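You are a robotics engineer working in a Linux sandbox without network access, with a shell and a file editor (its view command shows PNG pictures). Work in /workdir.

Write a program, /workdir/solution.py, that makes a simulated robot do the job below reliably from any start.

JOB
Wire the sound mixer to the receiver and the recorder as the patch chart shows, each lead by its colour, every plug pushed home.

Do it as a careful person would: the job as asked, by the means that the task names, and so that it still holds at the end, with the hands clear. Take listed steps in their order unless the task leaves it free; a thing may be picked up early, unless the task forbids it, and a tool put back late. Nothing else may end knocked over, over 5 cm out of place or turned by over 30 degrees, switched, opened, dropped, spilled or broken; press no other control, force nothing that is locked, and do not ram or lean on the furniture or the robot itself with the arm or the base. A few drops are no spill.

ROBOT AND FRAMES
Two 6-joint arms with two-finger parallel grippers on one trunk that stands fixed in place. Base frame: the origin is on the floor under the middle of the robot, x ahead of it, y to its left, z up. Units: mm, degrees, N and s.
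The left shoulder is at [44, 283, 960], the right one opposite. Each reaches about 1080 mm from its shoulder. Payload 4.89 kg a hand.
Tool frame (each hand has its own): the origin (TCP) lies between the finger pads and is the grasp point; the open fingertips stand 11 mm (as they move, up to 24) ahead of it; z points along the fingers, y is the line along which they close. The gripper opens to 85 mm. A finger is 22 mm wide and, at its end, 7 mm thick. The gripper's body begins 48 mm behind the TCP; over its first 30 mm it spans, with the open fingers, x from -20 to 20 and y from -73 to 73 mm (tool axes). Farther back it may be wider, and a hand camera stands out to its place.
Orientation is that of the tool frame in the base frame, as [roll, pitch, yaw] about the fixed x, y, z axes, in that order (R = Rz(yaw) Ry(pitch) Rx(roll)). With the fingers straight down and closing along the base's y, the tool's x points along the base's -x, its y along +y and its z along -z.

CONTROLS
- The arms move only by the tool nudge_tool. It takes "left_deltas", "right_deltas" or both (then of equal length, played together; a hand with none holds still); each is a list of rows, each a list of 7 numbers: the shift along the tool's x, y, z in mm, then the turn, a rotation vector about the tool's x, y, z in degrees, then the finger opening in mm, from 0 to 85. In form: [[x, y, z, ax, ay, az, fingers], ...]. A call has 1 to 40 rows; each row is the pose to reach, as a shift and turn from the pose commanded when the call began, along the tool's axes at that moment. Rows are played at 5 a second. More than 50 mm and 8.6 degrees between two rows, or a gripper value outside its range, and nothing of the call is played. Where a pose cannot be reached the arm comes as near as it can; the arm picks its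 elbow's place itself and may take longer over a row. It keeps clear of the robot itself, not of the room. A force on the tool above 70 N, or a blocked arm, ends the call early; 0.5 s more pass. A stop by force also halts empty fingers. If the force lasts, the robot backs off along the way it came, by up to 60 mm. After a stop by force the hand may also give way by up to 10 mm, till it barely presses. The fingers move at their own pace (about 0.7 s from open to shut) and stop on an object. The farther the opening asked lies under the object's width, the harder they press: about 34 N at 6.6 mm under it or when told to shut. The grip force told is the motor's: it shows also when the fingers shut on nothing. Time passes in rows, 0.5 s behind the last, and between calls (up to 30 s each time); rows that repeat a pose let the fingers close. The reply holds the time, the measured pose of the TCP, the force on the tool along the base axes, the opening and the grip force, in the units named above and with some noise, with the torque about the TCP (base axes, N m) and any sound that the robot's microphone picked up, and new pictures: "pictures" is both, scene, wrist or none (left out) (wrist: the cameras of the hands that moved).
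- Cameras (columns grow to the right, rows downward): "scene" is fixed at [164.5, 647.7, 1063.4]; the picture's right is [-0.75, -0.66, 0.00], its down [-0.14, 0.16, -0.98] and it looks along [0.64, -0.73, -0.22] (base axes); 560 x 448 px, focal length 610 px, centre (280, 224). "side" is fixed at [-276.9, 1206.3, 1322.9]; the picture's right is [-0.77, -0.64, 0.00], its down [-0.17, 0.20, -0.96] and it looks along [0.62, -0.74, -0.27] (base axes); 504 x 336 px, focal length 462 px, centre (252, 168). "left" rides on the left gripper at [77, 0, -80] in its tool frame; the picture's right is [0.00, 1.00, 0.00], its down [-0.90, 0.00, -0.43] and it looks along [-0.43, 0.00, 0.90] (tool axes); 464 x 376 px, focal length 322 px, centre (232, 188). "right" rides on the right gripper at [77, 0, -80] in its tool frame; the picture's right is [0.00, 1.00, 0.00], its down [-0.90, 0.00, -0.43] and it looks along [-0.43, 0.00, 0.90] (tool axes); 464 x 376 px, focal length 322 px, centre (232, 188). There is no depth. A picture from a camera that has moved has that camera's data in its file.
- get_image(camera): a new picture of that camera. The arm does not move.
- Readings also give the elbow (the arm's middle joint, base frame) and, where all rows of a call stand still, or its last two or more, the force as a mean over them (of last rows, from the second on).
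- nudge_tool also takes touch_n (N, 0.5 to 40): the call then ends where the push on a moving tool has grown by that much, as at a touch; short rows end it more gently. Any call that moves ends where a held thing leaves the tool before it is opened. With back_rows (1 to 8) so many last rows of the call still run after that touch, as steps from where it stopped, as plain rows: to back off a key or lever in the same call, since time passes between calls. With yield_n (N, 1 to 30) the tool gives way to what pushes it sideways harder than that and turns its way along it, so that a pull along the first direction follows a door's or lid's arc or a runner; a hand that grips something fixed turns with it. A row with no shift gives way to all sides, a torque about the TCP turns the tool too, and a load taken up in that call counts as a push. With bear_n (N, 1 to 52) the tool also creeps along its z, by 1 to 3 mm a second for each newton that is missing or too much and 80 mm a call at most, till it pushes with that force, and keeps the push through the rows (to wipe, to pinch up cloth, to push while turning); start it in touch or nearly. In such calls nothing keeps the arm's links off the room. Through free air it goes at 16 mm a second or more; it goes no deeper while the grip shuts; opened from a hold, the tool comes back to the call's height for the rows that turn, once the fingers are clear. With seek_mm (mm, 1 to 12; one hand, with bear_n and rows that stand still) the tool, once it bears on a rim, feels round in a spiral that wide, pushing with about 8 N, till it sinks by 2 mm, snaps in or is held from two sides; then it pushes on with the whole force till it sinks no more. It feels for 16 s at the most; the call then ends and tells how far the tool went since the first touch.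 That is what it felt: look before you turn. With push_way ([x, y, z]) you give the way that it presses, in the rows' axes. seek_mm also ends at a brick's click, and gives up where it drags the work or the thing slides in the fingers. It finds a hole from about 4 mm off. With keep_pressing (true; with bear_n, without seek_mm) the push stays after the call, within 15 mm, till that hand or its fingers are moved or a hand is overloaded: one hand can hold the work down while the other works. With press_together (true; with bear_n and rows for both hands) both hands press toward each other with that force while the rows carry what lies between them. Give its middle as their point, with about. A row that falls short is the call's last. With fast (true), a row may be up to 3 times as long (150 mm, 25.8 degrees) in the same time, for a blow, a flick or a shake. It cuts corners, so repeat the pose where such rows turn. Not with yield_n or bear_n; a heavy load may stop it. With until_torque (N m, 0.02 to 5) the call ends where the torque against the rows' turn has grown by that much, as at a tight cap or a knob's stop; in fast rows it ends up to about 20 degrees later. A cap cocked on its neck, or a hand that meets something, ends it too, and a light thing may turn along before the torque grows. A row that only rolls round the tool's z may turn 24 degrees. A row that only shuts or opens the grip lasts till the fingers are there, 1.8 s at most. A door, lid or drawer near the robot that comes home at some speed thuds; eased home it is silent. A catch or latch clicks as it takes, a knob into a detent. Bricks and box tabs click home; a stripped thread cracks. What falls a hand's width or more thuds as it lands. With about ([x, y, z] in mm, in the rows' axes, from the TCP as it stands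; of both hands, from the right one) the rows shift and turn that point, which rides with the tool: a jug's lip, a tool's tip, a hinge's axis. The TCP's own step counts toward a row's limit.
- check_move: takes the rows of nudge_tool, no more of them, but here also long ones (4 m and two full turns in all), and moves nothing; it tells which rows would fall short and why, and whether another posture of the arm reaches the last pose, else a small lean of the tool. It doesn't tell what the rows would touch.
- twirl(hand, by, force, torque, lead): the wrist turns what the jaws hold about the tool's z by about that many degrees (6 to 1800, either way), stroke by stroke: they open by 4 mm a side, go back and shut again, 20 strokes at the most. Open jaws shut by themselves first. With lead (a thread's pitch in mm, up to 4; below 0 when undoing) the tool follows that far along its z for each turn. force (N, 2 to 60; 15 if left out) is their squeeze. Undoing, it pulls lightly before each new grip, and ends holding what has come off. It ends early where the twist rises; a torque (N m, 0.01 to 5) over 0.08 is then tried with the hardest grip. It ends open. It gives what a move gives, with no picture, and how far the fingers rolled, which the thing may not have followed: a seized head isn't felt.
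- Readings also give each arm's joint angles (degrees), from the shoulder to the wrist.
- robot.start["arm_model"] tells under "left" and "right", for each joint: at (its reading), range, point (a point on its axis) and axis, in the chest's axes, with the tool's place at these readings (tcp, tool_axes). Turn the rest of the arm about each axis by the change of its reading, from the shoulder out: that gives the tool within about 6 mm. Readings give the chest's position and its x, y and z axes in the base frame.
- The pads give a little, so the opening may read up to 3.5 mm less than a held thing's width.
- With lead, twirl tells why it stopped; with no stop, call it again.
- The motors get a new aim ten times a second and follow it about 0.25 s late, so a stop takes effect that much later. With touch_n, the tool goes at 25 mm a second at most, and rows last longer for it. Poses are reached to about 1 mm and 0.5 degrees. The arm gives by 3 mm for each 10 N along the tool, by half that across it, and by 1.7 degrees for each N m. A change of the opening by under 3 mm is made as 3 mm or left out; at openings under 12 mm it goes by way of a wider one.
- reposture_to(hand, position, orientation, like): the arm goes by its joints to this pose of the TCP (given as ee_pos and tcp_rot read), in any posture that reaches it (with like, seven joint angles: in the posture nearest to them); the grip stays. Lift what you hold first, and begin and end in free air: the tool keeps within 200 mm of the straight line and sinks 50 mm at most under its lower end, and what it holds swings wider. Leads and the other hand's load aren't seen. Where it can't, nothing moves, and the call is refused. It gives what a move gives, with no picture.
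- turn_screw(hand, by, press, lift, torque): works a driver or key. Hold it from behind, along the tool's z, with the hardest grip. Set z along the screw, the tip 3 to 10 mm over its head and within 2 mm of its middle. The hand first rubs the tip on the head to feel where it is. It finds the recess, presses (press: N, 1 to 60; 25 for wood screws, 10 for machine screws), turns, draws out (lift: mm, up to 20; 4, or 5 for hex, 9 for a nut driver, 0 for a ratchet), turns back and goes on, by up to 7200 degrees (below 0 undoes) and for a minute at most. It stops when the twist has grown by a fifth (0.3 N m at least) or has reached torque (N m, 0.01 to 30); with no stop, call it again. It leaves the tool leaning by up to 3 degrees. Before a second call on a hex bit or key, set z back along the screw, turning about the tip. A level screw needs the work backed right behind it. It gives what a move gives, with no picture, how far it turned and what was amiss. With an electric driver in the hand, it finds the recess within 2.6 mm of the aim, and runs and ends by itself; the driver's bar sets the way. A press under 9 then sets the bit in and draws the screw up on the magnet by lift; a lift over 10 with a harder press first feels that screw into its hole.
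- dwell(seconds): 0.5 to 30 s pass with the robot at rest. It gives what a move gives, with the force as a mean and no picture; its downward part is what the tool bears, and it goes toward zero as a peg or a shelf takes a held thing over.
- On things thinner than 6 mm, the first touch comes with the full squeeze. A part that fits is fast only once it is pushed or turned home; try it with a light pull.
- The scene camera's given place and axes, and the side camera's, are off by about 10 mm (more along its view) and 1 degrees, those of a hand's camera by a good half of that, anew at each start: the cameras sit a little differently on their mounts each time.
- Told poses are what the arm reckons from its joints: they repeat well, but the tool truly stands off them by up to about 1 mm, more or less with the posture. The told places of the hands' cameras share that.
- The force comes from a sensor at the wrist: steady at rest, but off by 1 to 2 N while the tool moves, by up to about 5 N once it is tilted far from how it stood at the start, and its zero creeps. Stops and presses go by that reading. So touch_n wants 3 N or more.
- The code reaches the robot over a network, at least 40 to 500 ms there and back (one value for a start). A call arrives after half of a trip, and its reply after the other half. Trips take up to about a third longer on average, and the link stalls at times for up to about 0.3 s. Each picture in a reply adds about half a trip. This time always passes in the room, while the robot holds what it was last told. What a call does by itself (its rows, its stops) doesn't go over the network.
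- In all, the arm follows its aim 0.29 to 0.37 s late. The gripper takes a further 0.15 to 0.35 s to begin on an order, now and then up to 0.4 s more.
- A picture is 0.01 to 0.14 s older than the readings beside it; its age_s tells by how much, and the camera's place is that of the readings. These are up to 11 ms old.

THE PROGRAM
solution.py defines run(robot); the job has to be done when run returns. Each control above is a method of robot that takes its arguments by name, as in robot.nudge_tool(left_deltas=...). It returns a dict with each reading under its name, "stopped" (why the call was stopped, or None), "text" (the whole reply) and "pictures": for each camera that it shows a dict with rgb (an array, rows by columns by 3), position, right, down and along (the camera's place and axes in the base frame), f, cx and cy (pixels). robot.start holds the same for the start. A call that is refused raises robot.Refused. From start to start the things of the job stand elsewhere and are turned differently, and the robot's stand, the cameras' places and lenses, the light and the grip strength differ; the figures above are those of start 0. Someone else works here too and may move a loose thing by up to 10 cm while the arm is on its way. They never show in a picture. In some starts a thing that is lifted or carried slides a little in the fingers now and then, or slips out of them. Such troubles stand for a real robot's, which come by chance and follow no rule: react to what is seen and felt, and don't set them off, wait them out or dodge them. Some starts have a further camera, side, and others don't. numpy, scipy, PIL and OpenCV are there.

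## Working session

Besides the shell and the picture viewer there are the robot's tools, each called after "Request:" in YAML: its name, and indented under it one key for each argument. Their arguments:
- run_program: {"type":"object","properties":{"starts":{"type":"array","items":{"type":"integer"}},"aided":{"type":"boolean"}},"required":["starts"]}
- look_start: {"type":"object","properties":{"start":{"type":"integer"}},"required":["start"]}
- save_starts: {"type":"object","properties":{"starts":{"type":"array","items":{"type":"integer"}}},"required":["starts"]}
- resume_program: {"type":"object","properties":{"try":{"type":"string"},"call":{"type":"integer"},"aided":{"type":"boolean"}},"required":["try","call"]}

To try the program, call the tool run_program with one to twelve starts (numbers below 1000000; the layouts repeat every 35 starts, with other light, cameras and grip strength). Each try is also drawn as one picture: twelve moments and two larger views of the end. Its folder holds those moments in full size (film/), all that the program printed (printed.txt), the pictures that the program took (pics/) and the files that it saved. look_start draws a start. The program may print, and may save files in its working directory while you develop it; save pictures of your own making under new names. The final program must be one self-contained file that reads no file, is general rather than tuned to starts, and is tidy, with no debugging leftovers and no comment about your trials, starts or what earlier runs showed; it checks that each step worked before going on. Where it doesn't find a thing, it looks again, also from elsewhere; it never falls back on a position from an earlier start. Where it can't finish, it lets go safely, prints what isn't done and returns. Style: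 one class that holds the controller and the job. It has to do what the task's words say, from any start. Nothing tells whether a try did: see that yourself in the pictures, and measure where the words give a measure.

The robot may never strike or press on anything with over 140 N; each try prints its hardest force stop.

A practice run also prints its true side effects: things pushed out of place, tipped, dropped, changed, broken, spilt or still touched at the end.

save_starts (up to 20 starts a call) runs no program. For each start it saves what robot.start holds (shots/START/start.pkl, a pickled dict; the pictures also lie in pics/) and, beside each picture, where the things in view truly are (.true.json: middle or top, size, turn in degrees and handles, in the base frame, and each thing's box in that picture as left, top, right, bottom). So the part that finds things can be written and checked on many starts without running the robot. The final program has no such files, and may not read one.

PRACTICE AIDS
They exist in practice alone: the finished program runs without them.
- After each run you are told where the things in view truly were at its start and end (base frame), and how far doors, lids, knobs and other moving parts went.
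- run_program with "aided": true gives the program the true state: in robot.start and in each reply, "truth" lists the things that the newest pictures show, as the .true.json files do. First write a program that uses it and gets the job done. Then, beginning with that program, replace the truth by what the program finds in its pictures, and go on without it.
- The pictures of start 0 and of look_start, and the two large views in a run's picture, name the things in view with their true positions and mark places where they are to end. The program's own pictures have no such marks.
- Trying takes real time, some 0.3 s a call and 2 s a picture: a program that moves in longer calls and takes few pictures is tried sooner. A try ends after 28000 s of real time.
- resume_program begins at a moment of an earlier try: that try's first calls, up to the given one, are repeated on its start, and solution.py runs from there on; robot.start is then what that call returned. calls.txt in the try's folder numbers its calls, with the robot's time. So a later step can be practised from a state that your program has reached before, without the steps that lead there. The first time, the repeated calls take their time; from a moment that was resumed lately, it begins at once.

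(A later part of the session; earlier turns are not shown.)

```bash
cd /workdir; cat dev/p1_head.py dev/p2_nuts.py
```

```text
"""Wires the sound mixer to the receiver and the recorder as the patch chart shows.

Units are mm, degrees and N. A hand's pose is [x, y, z, yaw, roll, tilt]: at zero angles the
fingers point down and a held plug points along +x; roll turns the hand about that plug and
tilt leans it back toward the cord. A plug's place is [x, y, z, yaw] of its barrel's middle.
A box's place is [x, y, yaw] of the middle of its front, yaw pointing into the box.
"""
from itertools import product
from types import SimpleNamespace

import cv2
import numpy as np
from scipy import ndimage
from scipy.optimize import least_squares
from scipy.spatial.transform import Rotation

# The patch chart: each lead's colour, with its socket on the mixer and its other socket.
CHART = {
    'red': (('mixer', 'IN 2'), ('receiver', 'HOST')),
    'yellow': (('mixer', 'IN 3'), ('receiver', 'GUEST')),
    'green': (('mixer', 'IN 1'), ('receiver', 'BOOM')),
    'white': (('mixer', 'OUT L'), ('recorder', 'LEFT')),
    'blue': (('mixer', 'OUT R'), ('recorder', 'RIGHT')),
}
# How far each socket lies to the left of the middle of its box.
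SOCKETS = {
    'mixer': {'IN 1': 100, 'IN 2': 50, 'IN 3': 0, 'OUT L': -50, 'OUT R': -100},
    'receiver': {'HOST': 50, 'GUEST': 0, 'BOOM': -50},
    'recorder': {'LEFT': 30, 'RIGHT': -30},
}
BOX_WIDTH = {'mixer': 270, 'receiver': 170, 'recorder': 140}
BOX_DEPTH, BOX_HEIGHT, SOCKET_HEIGHT = 120, 70, 40
KNOB_DEPTH, KNOB_RADIUS, KNOB_HEIGHT = 36, 8, 81
USUAL_TABLE_Z = 740.0
# How much table there is in front of the boxes.
TABLE_DEPTH = 218.0

# A plug, along its axis from the barrel's middle: black boot, coloured barrel, bare pin.
BOOT_END, BARREL_END, PIN_END = -25.0, 15.0, 45.0
BARREL_RADIUS, PIN_RADIUS, CORD_LENGTH, CORD_STEP = 6.7, 3.0, 400.0, 8.0
HUES = {'red': 0, 'yellow': 52, 'green': 135, 'blue': 220}

FINGERTIP = 24.2
UP = np.array([0.0, 0.0, 1.0])
HANDS = ('left', 'right')
# Changes of [yaw, roll, tilt] that may bring a view within reach, the slightest first.
VIEW_CHANGES = sorted(product((0, 25, -25, 50, -50, 90, -90, 135, -135, 180), (0, 10, -10, 20, -20, 30, -30), (0, 10, 20, 30, 40)),
                      key=lambda change: np.abs(change) @ [0.4, 1.0, 0.8])


# ---------------------------------------------------------------------------- geometry

def heading(yaw):
    """The level unit vector(s) at this yaw."""
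    yaw = np.radians(yaw)
    return np.stack([np.cos(yaw), np.sin(yaw), np.zeros_like(yaw)], -1)


def bearing(vector):
    return np.degrees(np.arctan2(vector[..., 1], vector[..., 0]))


def wrap(angle):
    return (angle + 180.0) % 360.0 - 180.0


def unit(vector):
    return vector / np.linalg.norm(vector, axis=-1, keepdims=True)


def ramp(value, low, high):
    return np.clip((value - low) / (high - low), 0.0, 1.0)


def tool_axes(angles):
    """The tool's axes, as columns, for [yaw, roll, tilt]."""
    yaw, roll, tilt = angles
    return Rotation.from_euler('ZXY', [yaw, roll, 180.0 - tilt], degrees=True).as_matrix()


def climb(score, start, steps, shrink=(1, 0.5, 0.25, 0.12)):
    """A pattern search for the best of score(), which rates many rows of parameters at once."""
    moves = np.stack(np.meshgrid(*[(0, -s, s) if s else (0,) for s in steps]), -1).reshape(-1, len(steps))
    best = np.array(start, float)
    for scale in shrink:
        for _ in range(8):
            trials = best + scale * moves
            scores = score(trials)
            best = trials[scores.argmax()]
            if scores.argmax() == 0:
                break
    return best, float(scores.max())


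# ---------------------------------------------------------------------------- pictures

def make_view(picture, mount=np.zeros(6)):
    """A picture with its camera's pose, corrected by the mounting error [shift, turn]."""
    left, _, right = np.linalg.svd(np.array([picture['right'], picture['down'], picture['along']]).T)
    axes = left @ right
    return SimpleNamespace(
        rgb=picture['rgb'], f=picture['f'], centre=np.array([picture['cx'], picture['cy']]),
        eye=picture['position'] + axes @ mount[:3],
        axes=axes @ Rotation.from_rotvec(mount[3:], degrees=True).as_matrix())


def project(view, points):
    local = (points - view.eye) @ view.axes
    return local[..., :2] / np.maximum(local[..., 2:], 1.0) * view.f + view.centre


def on_level(view, pixels, z):
    """Where the rays through these pixels meet the level z."""
    flat = (pixels - view.centre) / view.f
    rays = np.concatenate([flat, np.ones_like(flat[..., :1])], -1) @ view.axes.T
    return view.eye + rays * (z - view.eye[2]) / np.minimum(rays[..., 2:], -0.05)


def in_picture(view, points, margin=0):
    pixels = project(view, points)
    return np.all((pixels >= margin) & (pixels < np.array(view.rgb.shape[1::-1]) - margin), axis=-1)


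def in_sight(view, points):
    """True for points that a hand's camera shows and that its open fingers do not hide."""
    flat = (project(view, points) - view.centre) / view.f
    return in_picture(view, points) & ((np.abs(flat[..., 0]) < 0.32) | (flat[..., 1] < 0.13))


def sample(view, image, points):
    """The image's values where a 2-D array of points shows; zero outside the picture."""
    pixels = project(view, points).astype(np.float32)
    return cv2.remap(image, pixels[..., 0], pixels[..., 1], cv2.INTER_LINEAR)


def peaks(image, size, least):
    """Pixels (column, row) of the image's local maxima, the highest first."""
    rows, columns = np.nonzero((image == ndimage.maximum_filter(image, size)) & (image > least))
    return np.stack([columns, rows], -1)[np.argsort(-image[rows, columns])].astype(float)


def correlation(values, pattern):
    values = values - values.mean(-1, keepdims=True)
    return values @ unit(pattern - pattern.mean()) / (np.linalg.norm(values, axis=-1) + 20.0)


def grey(view):
    return view.rgb.astype(np.float32).mean(2)


def balanced_rgb(view):
    """The picture with its pale surroundings made neutral."""
    rgb = view.rgb.astype(np.float32) + 1.0
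    top, bottom = rgb.max(2), rgb.min(2)
    pale = (bottom > 0.65 * top) & (top > np.percentile(top, 50))
    if pale.sum() > 500:
        rgb /= np.median(rgb[pale] / top[pale][:, None], axis=0)
    return rgb


def balanced_hsv(view):
    return cv2.split(cv2.cvtColor(balanced_rgb(view), cv2.COLOR_RGB2HSV))


def colour_maps(view):
    """For each of the four bright lead colours, how well each pixel shows it (0 to 1)."""
    hue, saturation, value = balanced_hsv(view)
    vivid = ramp(saturation, 0.25, 0.55) * ramp(value, 25, 50)
    return {colour: (vivid * ramp(np.abs(wrap(hue - middle)), *((15, 8) if colour == 'yellow' else (35, 20)))
                     ).astype(np.float32) for colour, middle in HUES.items()}


# ---------------------------------------------------------------------------- sockets

def nut_pattern():
    """Points on a box's front round a socket (left, up) and how bright its hex nut makes them."""
    left, up = np.mgrid[-12:12.1:0.8, -12:12.1:0.8].reshape(2, -1)
    near = np.hypot(left, up) < 12.5
    left, up = left[near], up[near]
    flats = np.abs(heading(np.array([0.0, 60.0, 120.0]))[:, :2] @ [left, up]).max(0)
    return left, up, ramp(flats, 8.0, 6.8) * ramp(np.hypot(left, up), 3.1, 4.3)


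NUT_LEFT, NUT_UP, NUT_SHADE = nut_pattern()


def find_nuts(view, yaw, z):
    """The sockets' nuts in a picture: pixel, point at the height z, match and blueness of each."""
    image, rgb = grey(view), balanced_rgb(view)
    spread = NUT_LEFT[:, None] * heading(yaw + 90.0) + NUT_UP[:, None] * UP

    def match(pixels):
        return correlation(sample(view, image, on_level(view, pixels, z)[:, None] + spread), NUT_SHADE)

    holes = np.vstack([peaks(cv2.GaussianBlur(image, (0, 0), 2.2 * size) - cv2.GaussianBlur(image, (0, 0), size),
                             3, 1.5) for size in (1.2, 2.2)])
    nuts = []
    for hole in holes[match(holes) > 0.4] if len(holes) else []:
        pixel, quality = climb(match, hole, (1, 1))
        point = on_level(view, pixel, z)
        if quality > 0.72 and all(np.linalg.norm(point - nut.point) > 8 for nut in nuts):
            red, _, blue = np.median(sample(view, rgb, (point + 1.5 * spread)[None])[0], axis=0)
            nuts.append(SimpleNamespace(pixel=pixel, point=point, quality=quality, blue=(blue + 1) / (red + 1)))
    return nuts


def socket_points(name, place, z):
    """The box's socket mouths from left to right."""
    return np.array([*place[:2], z]) + np.outer(list(SOCKETS[name].values()), heading(place[2] + 90.0))


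def match_row(nuts, name, yaw):
    """The box's place and {socket's index: nut}, if its row of sockets is among the nuts."""
    nuts = [nut for nut in nuts if (nut.blue > 1.17 if name == 'mixer' else nut.blue < 1.27)]
    span = np.ptp(list(SOCKETS[name].values()))
    best, best_total = None, 0.0
    for first in nuts:
        for last in nuts:
            across = first.point - last.point
            if abs(np.linalg.norm(across) - span) > 0.07 * span + 2 or abs(wrap(bearing(across) - 90 - yaw)) > 30:
                continue
            row = {}
            for index, point in enumerate(np.linspace(first.point, last.point, len(SOCKETS[name]))):
                row.update({index: nut for nut in nuts if np.linalg.norm(nut.point - point) < 5})
            total = sum(nut.quality for nut in row.values())
            if len(row) >= 0.75 * len(SOCKETS[name]) and total > best_total:
                middle = (first.point + last.point) / 2
                best, best_total = (np.array([*middle[:2], wrap(bearing(across) - 90)]), row), total
    return best


def ink(view):
    """The picture's thin bright strokes: lettering, without the shading behind it."""
    return cv2.morphologyEx(grey(view), cv2.MORPH_TOPHAT, np.ones((9, 9), np.uint8))


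def label_band(name, places, z, extra=0):
    """For each place, a grid (up, left) of points over the lettering above the box's sockets."""
    half = BOX_WIDTH[name] // 2 - 10 + extra
    up, left = np.mgrid[11:28:1.5, -half:half + 1:1.0]
    middles = np.c_[places[:, :2], np.full(len(places), z)]
    return middles[:, None, None] + left[..., None] * heading(places[:, 2] + 90.0)[:, None, None] + up[..., None] * UP


def locate_box(view, name, label, empty, near, z, reach):
    """The place within reach of near where the box's lettering and its empty sockets fit best, and the match."""
    image, shade = ink(view), grey(view)

    def match(places):
        return correlation(sample(view, image, label_band(name, places, z).reshape(len(places), -1, 3)), label.ravel())

    def fine_match(places):
        middles, lefts = np.c_[places[:, :2], np.full(len(places), z)], heading(places[:, 2] + 90.0)
        nuts = [middles[:, None] + (left + NUT_LEFT)[:, None] * lefts[:, None] + NUT_UP[:, None] * UP for left in empty]
        return match(places) + sum(np.maximum(correlation(sample(view, shade, nut), NUT_SHADE), 0) ** 4 for nut in nuts)

    start, best = near, -1.0
    for turn in np.arange(-(reach // 20), reach // 20 + 1) * 4.0:
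        for depth in np.arange(-reach, reach + 1, 4.0):
            place = near + [*(depth * heading(near[2] + turn))[:2], turn]
            band = sample(view, image, label_band(name, place[None], z, reach)[0])
            scores = cv2.matchTemplate(band + np.float32(0.01) * (np.arange(band.shape[1]) % 2).astype(np.float32), label, cv2.TM_CCOEFF_NORMED)[0]
            if scores.max() > best:
                start, best = place + [*((scores.argmax() - reach) * heading(place[2] + 90.0))[:2], 0], scores.max()
    place, quality = climb(match, start, (1.5, 1.5, 1.2))
    return climb(fine_match, place, (1.0, 1.0, 0.8))[0], quality


def lead_stretch(view, z):
    """The middle, the yaw across and the length of the longest red, green or yellow streak at the level z."""
    x, y = np.mgrid[100:1200:3.0, -1000:1000:3.0]
    grid = np.stack([x, y, np.full_like(x, z)], -1)
    maps = colour_maps(view)
    best = None, None, 0.0
    for colour in ('red', 'green', 'yellow'):
        streaks, count = ndimage.label(ndimage.binary_dilation(sample(view, maps[colour], grid) > 0.3, iterations=4))
        for index in range(1, count + 1):
            points = grid[streaks == index]
            spread, axes = np.linalg.eigh(np.cov(points[:, :2].T))
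            length, width = np.sqrt(12 * spread[::-1])
            if width < 0.25 * length and best[2] < length < 1.8 * CORD_LENGTH:
                middle = points.mean(0)
                best = middle, bearing(axes[:, 0] * np.sign(axes[:, 0] @ middle[:2])), length
    return best
```

```bash
cd /workdir; cat dev/p3_plugs.py
```

```text
# ---------------------------------------------------------------------------- plugs

def plug_pattern():
    """Named sets of points on and round a plug's outline: [along, across, bulge].

    Seen aslant, a round end bulges along the axis; the third number tells how far and which way.
    The points alternate between the plug's two sides.
    """
    def strip(along, across, bulge=0.0):
        return [(s, side * t, bulge) for s in along for t in across for side in (-1, 1)]

    barrel, pin = np.arange(-10.0, 13.0, 3.0), np.arange(24.0, 42.0, 2.5)
    return {name: np.array(points) for name, points in {
        'barrel': strip(barrel, (2.0,)) + strip((-12.0,), (1.0, 3.0)),
        'barrel_rim': strip(barrel, (5.5,)),
        'beside_barrel': strip(barrel, (8.0,)),
        'barrel_front': strip((13.8,), (1.0, 2.0, 3.0, 4.0), 6.0),
        'past_barrel': strip((16.2,), (1.0, 2.0, 3.0, 4.0), 6.0),
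        'boot': strip((-23.8, -22.5, -21.0), (0.5, 1.5)) + strip((-19.0, -17.0), (1.0, 2.5), -2.0),
        'beside_boot': strip((-24.0, -22.0, -20.0), (5.0,), -3.0),
        'past_boot': strip((-26.3, -28.0), (0.4, 1.0), -2.0),
        'behind': strip((-32.0, -36.0, -40.0), (4.5,)),
        'pin_rim': strip(pin, (2.2,)),
        'beside_pin': strip(pin, (4.5,)),
        'tip': strip((43.7,), (0.4, 1.2), 1.0),
        'past_tip': strip((46.5,), (0.4, 1.2), 1.0),
    }.items()}


PLUG_PARTS = plug_pattern()
PLUG_POINTS = np.vstack(list(PLUG_PARTS.values()))
PLUG_SPLITS = np.cumsum([len(points) for points in PLUG_PARTS.values()])[:-1]


def pixels_per_mm(view, z):
    return view.f / np.linalg.norm(on_level(view, view.centre, z) - view.eye)


def plug_layers(view, z):
    """The maps that plugs and cords at the level z are told by."""
    def disc(radius):
        size = 2 * int(np.clip(radius * pixels_per_mm(view, z), 2, 30)) + 1
        return cv2.getStructuringElement(cv2.MORPH_ELLIPSE, (size, size))

    layers = colour_maps(view)
    value = cv2.GaussianBlur(view.rgb.max(2).astype(np.float32), (0, 0), 0.6) + 4.0
    around = cv2.morphologyEx(value, cv2.MORPH_CLOSE, disc(9))
    ridges = value / cv2.morphologyEx(value, cv2.MORPH_OPEN, disc(4))
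    coloured = np.max(list(layers.values()), axis=0)
    pale = (1 - coloured) * ramp(value / np.percentile(value, 80), 0.3, 0.5)
    layers.update(white=ramp(value / around, 0.5, 0.85) * pale, coloured=coloured, light=np.log(value),
                  black=ramp(value / around, 0.6, 0.25) * (1 - coloured),
                  white_cord=ramp(ridges, 1.04, 1.14) * ramp(balanced_hsv(view)[1], 0.25, 0.12) * pale,
                  chroma=np.log(np.ptp(cv2.GaussianBlur(view.rgb, (0, 0), 0.6), axis=2) + 10.0))
    return {name: layer.astype(np.float32) for name, layer in layers.items()}


def plug_cues(view, layers, colour, middles, ways):
    """How well each part of plugs with these middles and axes shows in the picture (about 0 to 1)."""
    rays = unit(middles - view.eye)
    across = unit(np.cross(ways, rays))
    slant = np.abs(np.sum(ways * rays, -1))
    slant = np.minimum(slant / np.sqrt(1 - slant ** 2), 1.5)
    along = PLUG_POINTS[:, 0] + PLUG_POINTS[:, 2] * slant[:, None]
    points = middles[:, None] + along[..., None] * ways[:, None] + PLUG_POINTS[:, 1, None] * across[:, None]
    seen = {name: dict(zip(PLUG_PARTS, np.split(sample(view, layers[name], points), PLUG_SPLITS, axis=1)))
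            for name in (colour, 'light', 'chroma', 'coloured')}

    def step(layer, high, low, full):
        return np.tanh((seen[layer][high] - seen[layer][low]) / full)

    def both_sides(values):
        return np.sqrt(np.maximum(values.reshape(len(values), -1, 2).mean(1), 0.03).prod(1))

    def over_boot(part):
        return np.tanh((seen['light'][part] - seen['light']['boot'].mean(1, keepdims=True)) / 0.9)

    rim = step('light', 'beside_pin', 'pin_rim', 0.3)
    cues = SimpleNamespace(
        barrel=seen[colour]['barrel'].mean(1),
        boot=both_sides(over_boot('beside_boot')),
        tail=over_boot('past_boot').mean(1),
        pin=np.maximum(both_sides(rim), both_sides(-rim)) * (1 - seen['coloured']['pin_rim'].mean(1)) ** 0.5,
        tip=np.abs(step('light', 'past_tip', 'tip', 0.3).mean(1)))
    if colour == 'white':
        cues.sides = both_sides(np.abs(step('light', 'barrel_rim', 'beside_barrel', 0.12)))
        cues.front = step('light', 'barrel_front', 'past_barrel', 0.25).mean(1)
        cues.barrel = cues.barrel * (1.03 - both_sides(seen['coloured']['behind']))
    else:
        cues.sides = both_sides(step('chroma', 'barrel_rim', 'beside_barrel', 0.7))
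        cues.front = step('chroma', 'barrel_front', 'past_barrel', 0.7).mean(1)
        cues.reversed = np.maximum(seen[colour]['pin_rim'].mean(1) - seen[colour]['past_boot'].mean(1), 0.0)
    return cues


def lying_match(view, layers, colour, middles, ways):
    """How well whole plugs with these middles and axes fit the picture (about 0 to 1)."""
    cues = plug_cues(view, layers, colour, middles, ways)
    boot = np.maximum(0.6 * cues.boot + 0.4 * cues.tail, 0.0)
    pin = 0.75 * cues.pin + 0.25 * cues.tip
    outline = np.maximum(0.65 * cues.sides + 0.35 * cues.front, 0.0)
    if colour == 'white':
        return cues.barrel * boot ** 0.5 * (0.7 * outline + 0.3 * pin)
    return (0.5 + 0.5 * cues.barrel) * (0.55 * outline + 0.25 * boot + 0.2 * pin) - 0.2 * cues.reversed


def find_plugs(view, z, colours, where):
    """Plugs of these colours with their axes level at z, among the points that where() allows."""
    scale, layers = pixels_per_mm(view, z), plug_layers(view, z)
    turns = np.arange(0.0, 360.0, 10.0)
    found = []
    for colour in colours:
        def match(places):
            return lying_match(view, layers, colour, places[:, :3], heading(places[:, 3]))

        if colour == 'white':
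            marks, offset = cv2.GaussianBlur(layers['black'], (0, 0), 2 * scale), 20.0
        else:
            strength = layers[colour] * np.exp(layers['chroma'])
            marks, offset = cv2.GaussianBlur(strength, (0, 0), 5 * scale) / 60.0, 0.0
        seeds = on_level(view, peaks(marks, 2 * int(5 * scale) + 1, 0.3), z)
        for seed in seeds[where(seeds) & in_sight(view, seeds)][:40]:
            places = np.vstack([np.c_[seed + (offset + slide) * heading(turns), turns] for slide in (-5, 0, 5)])
            scores = match(places)
            first = places[scores.argmax()]
            others = np.abs(wrap(places[:, 3] - first[3])) > 25
            for start in (first, places[others][scores[others].argmax()], first + [0, 0, 0, 180]) if scores.max() > 0.2 else []:
                place, quality = climb(match, start, (1.6, 1.6, 0, 4))
                axis = place[:3] + np.outer([BOOT_END, -35, 0, PIN_END], heading(place[3]))
                if quality > 0.35:
                    found.append(SimpleNamespace(colour=colour, place=np.r_[place[:3], wrap(place[3])], quality=quality,
                                                 boot=axis[0], whole=in_sight(view, axis).all()))
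    plugs = []
    for plug in sorted(found, key=lambda plug: (plug.colour == 'white', -plug.quality)):
        if all(np.linalg.norm(plug.boot - other.boot) > 9 and np.linalg.norm(plug.place[:2] - other.place[:2])
               > (18 if plug.colour == other.colour else 9) for other in plugs):
            plugs.append(plug)
    return sorted((plug for plug in plugs if plug.whole), key=lambda plug: -plug.quality), layers


def surroundings(view, layers, plug, plugs):
    """What else lies on and beside a plug: a grid of [along, across] in mm, with cords as 1 and plugs as 10."""
    along, across = np.mgrid[-70:70.1, -25:25.1]
    place = plug.place
    points = place[:3] + along[..., None] * heading(place[3]) + across[..., None] * heading(place[3] + 90.0)
    cords = {colour: sample(view, layers[colour], points) for colour in HUES}
    cords['white'] = sample(view, layers['white_cord'], points)
    own = np.abs(across) < np.where(np.abs(along + 2) < 20, BARREL_RADIUS + 2, PIN_RADIUS + 2)
    cords[plug.colour] *= ~own
    cords['white'] *= ~own | (np.abs(along) < 12)
    things = np.max(list(cords.values()), axis=0)
    for other in plugs:
        if other is not plug:
            local = (points - other.place[:3]) @ heading(other.place[3] + np.array([0.0, 90.0])).T
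            radius = np.where(local[..., 0] < BARREL_END, BARREL_RADIUS, PIN_RADIUS)
            things[(local[..., 0] > BOOT_END + 5) & (local[..., 0] < PIN_END) & (np.abs(local[..., 1]) < radius)] = 10.0
    return SimpleNamespace(along=along, across=np.abs(across), things=things)


def clutter(around, entry, width):
    """How much lies in a strip of this half-width about the plug's axis, a finger wide at this spot along it."""
    return around.things[(np.abs(around.along - entry) < 13) & (around.across < width)].sum()


def trace_cord(view, layers, colour, start):
    """Places [x, y, z, yaw] a step apart along the cord of this colour from a place on it, as far as it shows."""
    image = cv2.GaussianBlur(layers[colour if colour in HUES else 'white_cord'], (0, 0), 1.0)
    turns, bends = np.mgrid[-42:43:6.0, -30:31:10.0].reshape(2, -1)
    reach = np.arange(2.0, 32.1, 2.0)
    arcs = np.cumsum(2.0 * heading(turns[:, None] + bends[:, None] * (reach - CORD_STEP / 2) / CORD_STEP), axis=1)
    places = [start]
    while len(places) < (CORD_LENGTH - 30) / CORD_STEP:
        points = places[-1][:3] + arcs @ Rotation.from_euler('z', places[-1][3], degrees=True).as_matrix().T
        scores = np.average(sample(view, image, points), 1, 45 - reach) - 0.001 * (np.abs(turns) + np.abs(bends))
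        best = scores.argmax()
        if scores[best] < 0.15:
            break
        places.append(np.r_[points[best, reach == CORD_STEP][0], wrap(places[-1][3] + turns[best] + bends[best] / 2)])
    return places


def boot_slide(view, middle, way, reach):
    """How far along its axis a plug lies ahead of where it is thought to be, by its black boot; None if unseen."""
    along = np.arange(-29.0, -11.9, 0.25)
    radius = np.interp(along, [-25.1, -25, -15, -12], [2.3, 2.7, 4.5, BARREL_RADIUS])
    pattern = ramp(np.abs(along + 20.6), 4.3, 5.3)
    across = unit(np.cross(way, view.eye - middle))
    slides, asides = np.mgrid[-reach:reach + 0.1:0.2, -2:2.1:1.0].reshape(2, -1)
    ridge = middle + along[:, None] * way + radius[:, None] * np.cross(across, way)
    light = sample(view, np.log(view.rgb.max(2) + np.float32(4)),
                   ridge + (slides[:, None] * way + asides[:, None] * across)[:, None])
    scores = correlation(100 * light, pattern)
    best = scores.argmax()
    contrast = light[best, pattern == 1].mean() - light[best, pattern == 0].mean()
    return float(slides[best]) if scores[best] > 0.72 and contrast > 0.25 and abs(slides[best]) < reach - 0.3 else None


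def cord_on_pin(view, middle, way):
    """How plainly a coloured cord lies across the pin of a plug with this middle and axis (0 to 1)."""
    ray = unit(middle + BARREL_END * way - view.eye)
    across = unit(np.cross(way, ray))
    hidden = BARREL_RADIUS * abs(way @ ray) / np.linalg.norm(np.cross(way, ray))
    along = np.arange(min(BARREL_END + hidden + 3, PIN_END - 4), PIN_END)
    points = middle + along[:, None, None] * way + np.arange(-2.0, 2.1)[:, None] * across
    coloured = sample(view, np.max(list(colour_maps(view).values()), axis=0), points)
    return float(np.convolve(coloured.mean(1), np.ones(3) / 3, 'valid').max())
```

```bash
cd /workdir; sed -n 1,380p dev/p4_ctl.py
```

```text
# ---------------------------------------------------------------------------- the robot

def hand_spheres(opening):
    """Spheres [x, y, z, radius] in the tool frame that stand for the fingers, the hand and its camera."""
    gap = opening / 2
    finger = [(8, gap + 3.5, 21, 3.5), (8, gap + 4.5, 11, 4.5), (7, gap + 6, 1, 6), (7, gap + 8, -12, 7),
              (7, gap + 25.5, -27, 7), (7, gap * 0.75 + 33.5, -37, 7), (7, gap * 0.5 + 41.5, -48, 7),
              (7, 58, -68, 8), (13, gap + 8, -27, 7), (13, 13, -55, 7)]
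    spheres = [(sx * x, sy * y, z, r) for x, y, z, r in finger for sx in (-1, 1) for sy in (-1, 1)]
    spheres += [(0, 0, -100, 40), (0, 0, -160, 45), (0, 0, -242, 70), (-48, 0, -108, 26), (83, 0, -92, 24)]
    return np.array(spheres, float)


class Patcher:
    """Finds the boxes and the plugs with the hand cameras and puts in one plug after another."""

    GRIP_OPENING = 22.0
    LOOK_OPENING = 85.0
    TRAVEL_HEIGHT = 125.0
    HANGING_HEIGHT = 520.0
    # How far the hand may lean away from a box that a plug lies beside, and how far it may then stand off the plug.
    LEANS = ((0, 0), (5, 0), (10, 0), (14, 0), (17, 0), (20, 0), (17, 2), (20, 2), (20, 3.5))
    # Where along a lying plug the fingers may come down, and how wide they then stand.
    ENTRIES = ((0, 22), (0, 18), (-12, 18), (12, 18), (-24, 18), (-40, 12), (-54, 12), (30, 12))

    def __init__(self, robot):
        self.robot = robot
        self.state = dict(robot.start)
        self.opening = {hand: min(85.0, robot.start[hand + '_grip_width']) for hand in HANDS}
        self.arms = {hand: self.arm_geometry(robot.start['arm_model'][hand]) for hand in HANDS}
        self.parked = dict.fromkeys(HANDS, False)
        self.camera_at = {hand: (robot.start['pictures'][hand]['position'] - self.pose(hand)[:3])
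                          @ tool_axes(self.pose(hand)[3:]) for hand in HANDS}
        self.mount = {hand: np.zeros(6) for hand in HANDS}
        self.table = dict.fromkeys(HANDS, USUAL_TABLE_Z)
        self.hands = list(HANDS)
        self.busy = set()
        self.calibrated = set()
        self.bench_yaw = 0.0
        self.boxes = {}
        self.labels = {}
        self.colour_of = {socket: colour for colour, sockets in CHART.items() for socket in sockets}
        self.filled = set()
        self.snapped = set()
        self.loose = {}
        self.hidden = set()
        self.lanes = {}
        self.tries = dict.fromkeys(self.colour_of, 0)
        self.done = set()

    def note(self, *words):
        pass

    # ------------------------------------------------------------------------ reach and room

    def arm_geometry(self, model):
        """The few lengths that decide what an arm reaches."""
        points = np.array(model['point']) + self.state['chest position']
        across, tool = np.array(model['axis'][1]), np.array(model['tool_axes'][2])
        tcp = np.array(model['tcp']) + self.state['chest position']
        wrist = tcp - tool * ((tcp - points[5]) @ tool)
        links = np.diff(points[[1, 3, 4]], axis=0)
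        return SimpleNamespace(
            base=points[0], aside=(wrist - points[0]) @ across, tool=np.linalg.norm(tcp - wrist),
            wrist=np.linalg.norm(wrist - points[5]),
            length=np.linalg.norm(links - np.outer(links @ across, across), axis=1).sum())

    def posture(self, hand, pose):
        """At this pose: the bearing of the arm, the angle of its last joint, and the mm it could stretch farther."""
        arm, axes = self.arms[hand], tool_axes(pose[3:])
        out = pose[:3] - arm.tool * axes[:, 2] - arm.base
        radius = np.linalg.norm(out[:2])
        ahead = bearing(out) - np.degrees(np.arcsin(arm.aside / max(radius, 200)))
        across = heading(ahead + 90.0)
        wrist_axis = unit(np.cross(axes[:, 2], across))
        spare = arm.length - 10 - np.linalg.norm(out - arm.aside * across - arm.wrist * wrist_axis)
        return ahead, bearing(-wrist_axis @ axes), spare if radius > 330 else -1.0

    def spare_reach(self, hand, pose):
        """By how many mm the arm could stretch farther at this pose; negative where it cannot take it."""
        _, twist, spare = self.posture(hand, pose)
        return spare if abs(twist) < 165 else -1.0

    def in_box_frame(self, name, points):
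        """Points as [depth behind the box's front, left of its middle, height over the table]."""
        place = self.boxes[name]
        frame = np.stack([heading(place[2]), heading(place[2] + 90.0), UP], -1)
        return (points - [*place[:2], self.table_z()]) @ frame

    def box_distance(self, points):
        """How far points are from the nearest box or knob."""
        distance = np.full(points.shape[:-1], np.inf)
        for name in self.boxes:
            local = self.in_box_frame(name, points)
            outside = np.abs(local - [BOX_DEPTH / 2, 0, 0]) - [BOX_DEPTH / 2, BOX_WIDTH[name] / 2, BOX_HEIGHT]
            distance = np.minimum(distance, np.linalg.norm(np.maximum(outside, 0), axis=-1))
            for left in SOCKETS[name].values():
                outside = np.stack([np.hypot(local[..., 0] - KNOB_DEPTH, local[..., 1] - left) - KNOB_RADIUS,
                                    local[..., 2] - KNOB_HEIGHT], -1)
                distance = np.minimum(distance, np.linalg.norm(np.maximum(outside, 0), axis=-1))
        return distance

    def clearance(self, pose, opening, but=None):
        """The hand's least distance from the boxes, the plugs in them (but one), the chart, the table and a busy hand."""
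        spheres = hand_spheres(opening)
        centres = pose[:3] + spheres[:, :3] @ tool_axes(pose[3:]).T
        distance = self.box_distance(centres)
        for name, label in self.filled - {but}:
            local = self.in_box_frame(name, centres) - [0, SOCKETS[name][label], SOCKET_HEIGHT]
            local[:, 0] -= np.clip(local[:, 0], -40, 0)
            distance = np.minimum(distance, np.linalg.norm(local, axis=1) - BARREL_RADIUS)
        if 'mixer' in self.boxes:
            distance = np.minimum(distance, BOX_DEPTH + 15 - self.in_box_frame('mixer', centres)[:, 0])
        for hand in self.busy:
            distance = np.minimum(distance, np.linalg.norm(centres[:, :2] - self.pose(hand)[:2], axis=1) - 250)
        distance[-5:] = np.minimum(distance[-5:], centres[-5:, 2] - self.table_z() - 15)
        return float(np.min(distance - spheres[:, 3]))

    def table_z(self, hand=None):
        """The table's height as this hand's arm reckons it."""
        if hand in self.calibrated:
            return self.table[hand]
        return float(np.mean([self.table[hand] for hand in self.calibrated or HANDS]))

    def bench_point(self, ahead, left, height=0.0):
        """A point measured from the middle of the mixer's front, on the table."""
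        return (np.array([*self.boxes['mixer'][:2], self.table_z() + height])
                + ahead * heading(self.bench_yaw) + left * heading(self.bench_yaw + 90.0))

    def on_bench(self, points):
        """Points as [ahead, left] of the middle of the mixer's front."""
        return (points[..., :3] - self.bench_point(0, 0)) @ heading(self.bench_yaw + np.array([0.0, 90.0])).T

    def mouth(self, socket, hand=None):
        """A socket's place: [x, y, z, yaw]."""
        name, label = socket
        place = self.boxes[name]
        point = np.array([*place[:2], self.table_z(hand) + SOCKET_HEIGHT]) + SOCKETS[name][label] * heading(place[2] + 90.0)
        return np.r_[point, place[2]]

    # ------------------------------------------------------------------------ moving

    def free_hands(self):
        return [hand for hand in self.hands if hand not in self.busy]

    def pose(self, hand):
        turn = Rotation.from_euler('xyz', self.state[hand + '_tcp_rot'], degrees=True)
        yaw, roll, pitch = turn.as_euler('ZXY', degrees=True)
        return np.r_[self.state[hand + '_ee_pos'], yaw, roll, wrap(180.0 - pitch)]

    def play(self, hand, rows, **options):
        reply = self.robot.nudge_tool(**{hand + '_deltas': [[float(v) for v in row] for row in rows]}, **options)
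        self.state.update(reply)
        return reply

    def move(self, hand, goal, step=40.0, **options):
        """Goes straight to a pose. True unless a touch or a force stopped the hand on its way."""
        self.parked[hand] = False
        while True:
            start = self.pose(hand)
            turn = sum(self.posture(hand, goal)[:2]) - sum(self.posture(hand, start)[:2])
            change = goal - start
            change[3] = turn + wrap(change[3] - turn)
            count = int(np.ceil(max(np.linalg.norm(change[:3]) / step, np.abs(change[3:]).sum() / 8.0, 1)))
            axes = tool_axes(start[3:])
            played = min(count, 40 if np.abs(change[3:]).sum() < 160 else 18)
            poses = start + np.outer(np.arange(1, played + 1) / count, change)
            rows = [[*((pose[:3] - start[:3]) @ axes),
                     *Rotation.from_matrix(axes.T @ tool_axes(pose[3:])).as_rotvec(degrees=True),
                     self.opening[hand]] for pose in poses]
            if self.play(hand, rows, **options)['stopped']:
                return False
            if played == count:
                return True
            if np.abs(self.pose(hand)[:3] - poses[-1, :3]).max() > 20:
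                return False

    def shift(self, hand, by, **options):
        return self.move(hand, self.pose(hand) + np.r_[by, 0, 0, 0], **options)

    def carry(self, hand, goal):
        """Takes a held plug to a pose. False if it was lost, or its cord is caught on something."""
        for _ in range(3):
            if self.move(hand, goal, touch_n=4.5):
                return True
            if not self.holding(hand):
                break
        return False

    def set_fingers(self, hand, opening):
        """Opens or shuts the fingers and tells how wide they stand."""
        self.opening[hand] = opening
        return self.play(hand, [[0, 0, 0, 0, 0, 0, opening]] * 3)[hand + '_grip_width']

    def travel(self, hand, goal, opening):
        """Goes to a pose by a way above the boxes, with the other hand put aside. True if it got there."""
        for other in set(HANDS) - self.busy - {hand}:
            self.park(other)
        return self.fly(hand, goal, opening)

    def fly(self, hand, goal, opening):
        level = self.table_z() + self.TRAVEL_HEIGHT
        start = self.pose(hand)
        if start[2] < level - 10:
            self.shift(hand, (level - start[2]) * UP)
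        self.opening[hand] = opening
        if goal[2] < level - 10:
            self.move(hand, np.r_[goal[:2], level, goal[3:]])
            self.move(hand, goal, touch_n=8)
        else:
            self.move(hand, goal)
        return np.abs(wrap(self.pose(hand) - goal)).max() < 5

    def park(self, hand):
        if not self.parked[hand]:
            base = self.arms[hand].base
            outward = 20.0 * np.sign(base[1])
            goal = np.r_[base[:2] + 450 * heading(outward)[:2], self.table_z() + 310, outward, 0, 0]
            self.fly(hand, goal, self.LOOK_OPENING)
            self.parked[hand] = True

    # ------------------------------------------------------------------------ looking

    def picture(self, hand):
        """A picture of the hand's camera, placed by the tool's reading so that sight and motion agree."""
        picture = self.play(hand, [[0, 0, 0, 0, 0, 0, self.opening[hand]]], pictures='wrist')['pictures'][hand]
        pose = self.pose(hand)
        return {**picture, 'position': pose[:3] + tool_axes(pose[3:]) @ self.camera_at[hand]}

    def view(self, hand):
        return make_view(self.picture(hand), self.mount[hand])

    def viewpoint(self, target, distance, angles, hands, aim=20.0):
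        """A hand and a pose, as near to these angles as reach allows, with the target aim degrees off the fingers."""
        ray = np.array([-np.sin(np.radians(aim)), 0.0, np.cos(np.radians(aim))])
        best, least = None, np.inf
        for change in VIEW_CHANGES:
            effort = np.abs(change) @ [0.4, 1.0, 0.8]
            if effort >= least:
                break
            turned = np.add(angles, change)
            pose = np.r_[target - tool_axes(turned) @ (self.camera_at['left'] + distance * ray), turned]
            for hand in hands:
                spare = self.spare_reach(hand, pose)
                cost = effort + 10 * (1 - ramp(spare, 0, 250)) + 8 * (hand not in self.calibrated) + 3 * self.parked[hand]
                if (spare > 0 and cost < least and pose[2] > self.table_z() + 80 and turned[2] < 55
                        and self.clearance(pose, self.LOOK_OPENING) > 12):
                    best, least = (hand, pose), cost
        return best

    def look(self, target, distance, angles, hands=HANDS, aim=20.0):
        """The hand that looked at the target and its view; None for both where no hand can."""
        while choice := self.viewpoint(target, distance, angles, [hand for hand in self.free_hands() if hand in hands], aim):
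            hand, pose = choice
            if self.calibrate(hand):
                self.travel(hand, pose, self.LOOK_OPENING)
                return hand, self.view(hand)
        return None, None

    def find_boxes(self):
        """Finds the three boxes by their rows of sockets, beginning from where the leads lie."""
        stretches = [lead_stretch(make_view(picture), USUAL_TABLE_Z + 3)
                     for picture in self.robot.start['pictures'].values()]
        guesses = [(middle + 110 * heading(yaw), yaw) for middle, yaw, length in
                   sorted(stretches, key=lambda stretch: -stretch[2]) if length > 150][:2]
        guesses += [(820 * heading(yaw), yaw) for yaw in (0.0, 35.0, -35.0)]
        for point, yaw in guesses:
            if self.search_box('mixer', point, yaw, (-70, 70, -210, 210)):
                break
        else:
            raise LookupError('the mixer was not found')
        self.bench_yaw = self.boxes['mixer'][2]
        for name, side in (('receiver', 1), ('recorder', -1)):
            point = self.bench_point(0, side * (BOX_WIDTH['mixer'] / 2 + BOX_WIDTH[name] / 2 + 30))
            if not self.search_box(name, point, self.bench_yaw, side * np.array([0, 60, -60, 180, -490])):
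                raise LookupError(f'the {name} was not found')
        self.bench_yaw = float(np.median([place[2] for place in self.boxes.values()]))
        self.hands = [hand for hand in HANDS if any(
            self.socket_roll(hand, socket, 20) is not None for socket in self.colour_of)]

    def search_box(self, name, point, yaw, offsets):
        """Looks along the row of boxes until this one's sockets show, and learns its lettering."""
        for distance in (330, 260):
            for offset in offsets:
                z = self.table_z() + SOCKET_HEIGHT
                target = np.r_[point[:2], z] + offset * heading(yaw + 90.0)
                choice = self.viewpoint(target, distance, (yaw, 0, 35), self.hands)
                if choice is None:
                    continue
                self.travel(*choice, self.LOOK_OPENING)
                view = self.view(choice[0])
                match = match_row(find_nuts(view, yaw, z), name, yaw)
                if match:
                    self.boxes[name] = match[0]
                    self.labels[name] = sample(view, ink(view), label_band(name, match[0][None], z)[0])
                    return True
        return False

    def calibrate(self, hand):
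        """Finds how the hand's camera sits on its mount, and the table's height, from views of the sockets.

        True if that is known now. A hand for which it fails is not used any more.
        """
        for _ in range(2):
            if hand in self.calibrated:
                break
            sightings = []
            side = np.sign(self.arms[hand].base[1])
            targets = [self.bench_point(0, side * left, SOCKET_HEIGHT) for left in (170, 0, -170)]
            target = min(targets, key=lambda point: np.linalg.norm(point - self.arms[hand].base))
            for distance, yaw, roll, tilt in ((340, 0, 0, 30), (250, 30, 0, 30), (220, 0, 20, 35), (220, 0, 0, 10),
                                              (220, 0, -20, 35), (250, -30, 0, 30), (280, 0, 0, 45)):
                choice = self.viewpoint(target, distance, (self.bench_yaw + yaw, roll, tilt), [hand])
                if choice and self.travel(*choice, self.LOOK_OPENING):
                    sightings += self.sight_sockets(self.picture(hand), hand)
            self.fit_mount(hand, sightings)
        if hand not in self.calibrated:
            self.hands.remove(hand)
        return hand in self.calibrated

    def sight_sockets(self, picture, hand):
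        """(picture, box, socket's index, pixel) for each known socket whose nut shows."""
        view, z = make_view(picture, self.mount[hand]), self.table_z() + SOCKET_HEIGHT
        nuts = find_nuts(view, self.bench_yaw, z)
        sightings = []
        for name, place in self.boxes.items():
            for index, point in enumerate(socket_points(name, place, z)):
                near = [nut for nut in nuts if np.linalg.norm(nut.point - point) < 18 and nut.quality > 0.76]
                if near:
                    sightings.append((picture, name, index, max(near, key=lambda nut: nut.quality).pixel))
        return sightings

    def fit_mount(self, hand, sightings):
        names = sorted({name for _, name, _, _ in sightings})
        if len(sightings) < 12:
            return

        def errors(values):
            places = dict(zip(names, values[7:].reshape(-1, 3)))
            views = {id(picture): picture for picture, _, _, _ in sightings}
            views = {key: make_view(picture, values[:6]) for key, picture in views.items()}
            seen = [project(views[id(picture)], socket_points(name, places[name], values[6])[index]) - pixel
                    for picture, name, index, pixel in sightings]
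            return np.r_[np.ravel(seen) / 0.4, (values - guess) / doubt]

        guess = np.r_[np.zeros(6), self.table_z() + SOCKET_HEIGHT, np.ravel([self.boxes[name] for name in names])]
        doubt = np.r_[4, 4, 8, 0.7, 0.7, 0.7, 20, [30, 30, 3] * len(names)]
        fit = least_squares(errors, least_squares(errors, guess, loss='soft_l1').x, loss='cauchy', f_scale=2)
        misses = 0.4 * np.hypot(*fit.fun[:2 * len(sightings)].reshape(-1, 2).T)
        self.note('calibration', hand, len(sightings), fit.x, np.percentile(misses, [50, 80, 100]))
        self.boxes.update(zip(names, fit.x[7:].reshape(-1, 3)))
        if np.percentile(misses, 80) < 1.5:
            self.mount[hand], self.table[hand] = fit.x[:6], fit.x[6] - SOCKET_HEIGHT
            self.calibrated.add(hand)

    def learn_labels(self):
        """Takes each box's lettering afresh with a calibrated camera, to follow the box by later."""
        for name in self.boxes:
            for distance, roll in ((260, 0), (300, 10), (300, -10), (350, 0)):
                middle = np.r_[self.boxes[name][:2], self.table_z() + SOCKET_HEIGHT]
                hand, view = self.look(middle, distance, (self.boxes[name][2], roll, 40), aim=15)
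                if view is None:
                    continue
                z = self.table_z(hand) + SOCKET_HEIGHT
                match = match_row(find_nuts(view, self.bench_yaw, z), name, self.bench_yaw)
                if match:
                    def errors(place):
                        points = socket_points(name, place, z)
                        return np.ravel([project(view, points[index]) - nut.pixel for index, nut in match[1].items()])

                    self.boxes[name] = least_squares(errors, match[0]).x
                    self.labels[name] = sample(view, ink(view), label_band(name, self.boxes[name][None], z)[0])
                    self.note('label', name, self.boxes[name])
                    break
            else:
                raise LookupError(f'the {name} could not be seen well')

    def follow_box(self, name, hand, view):
```

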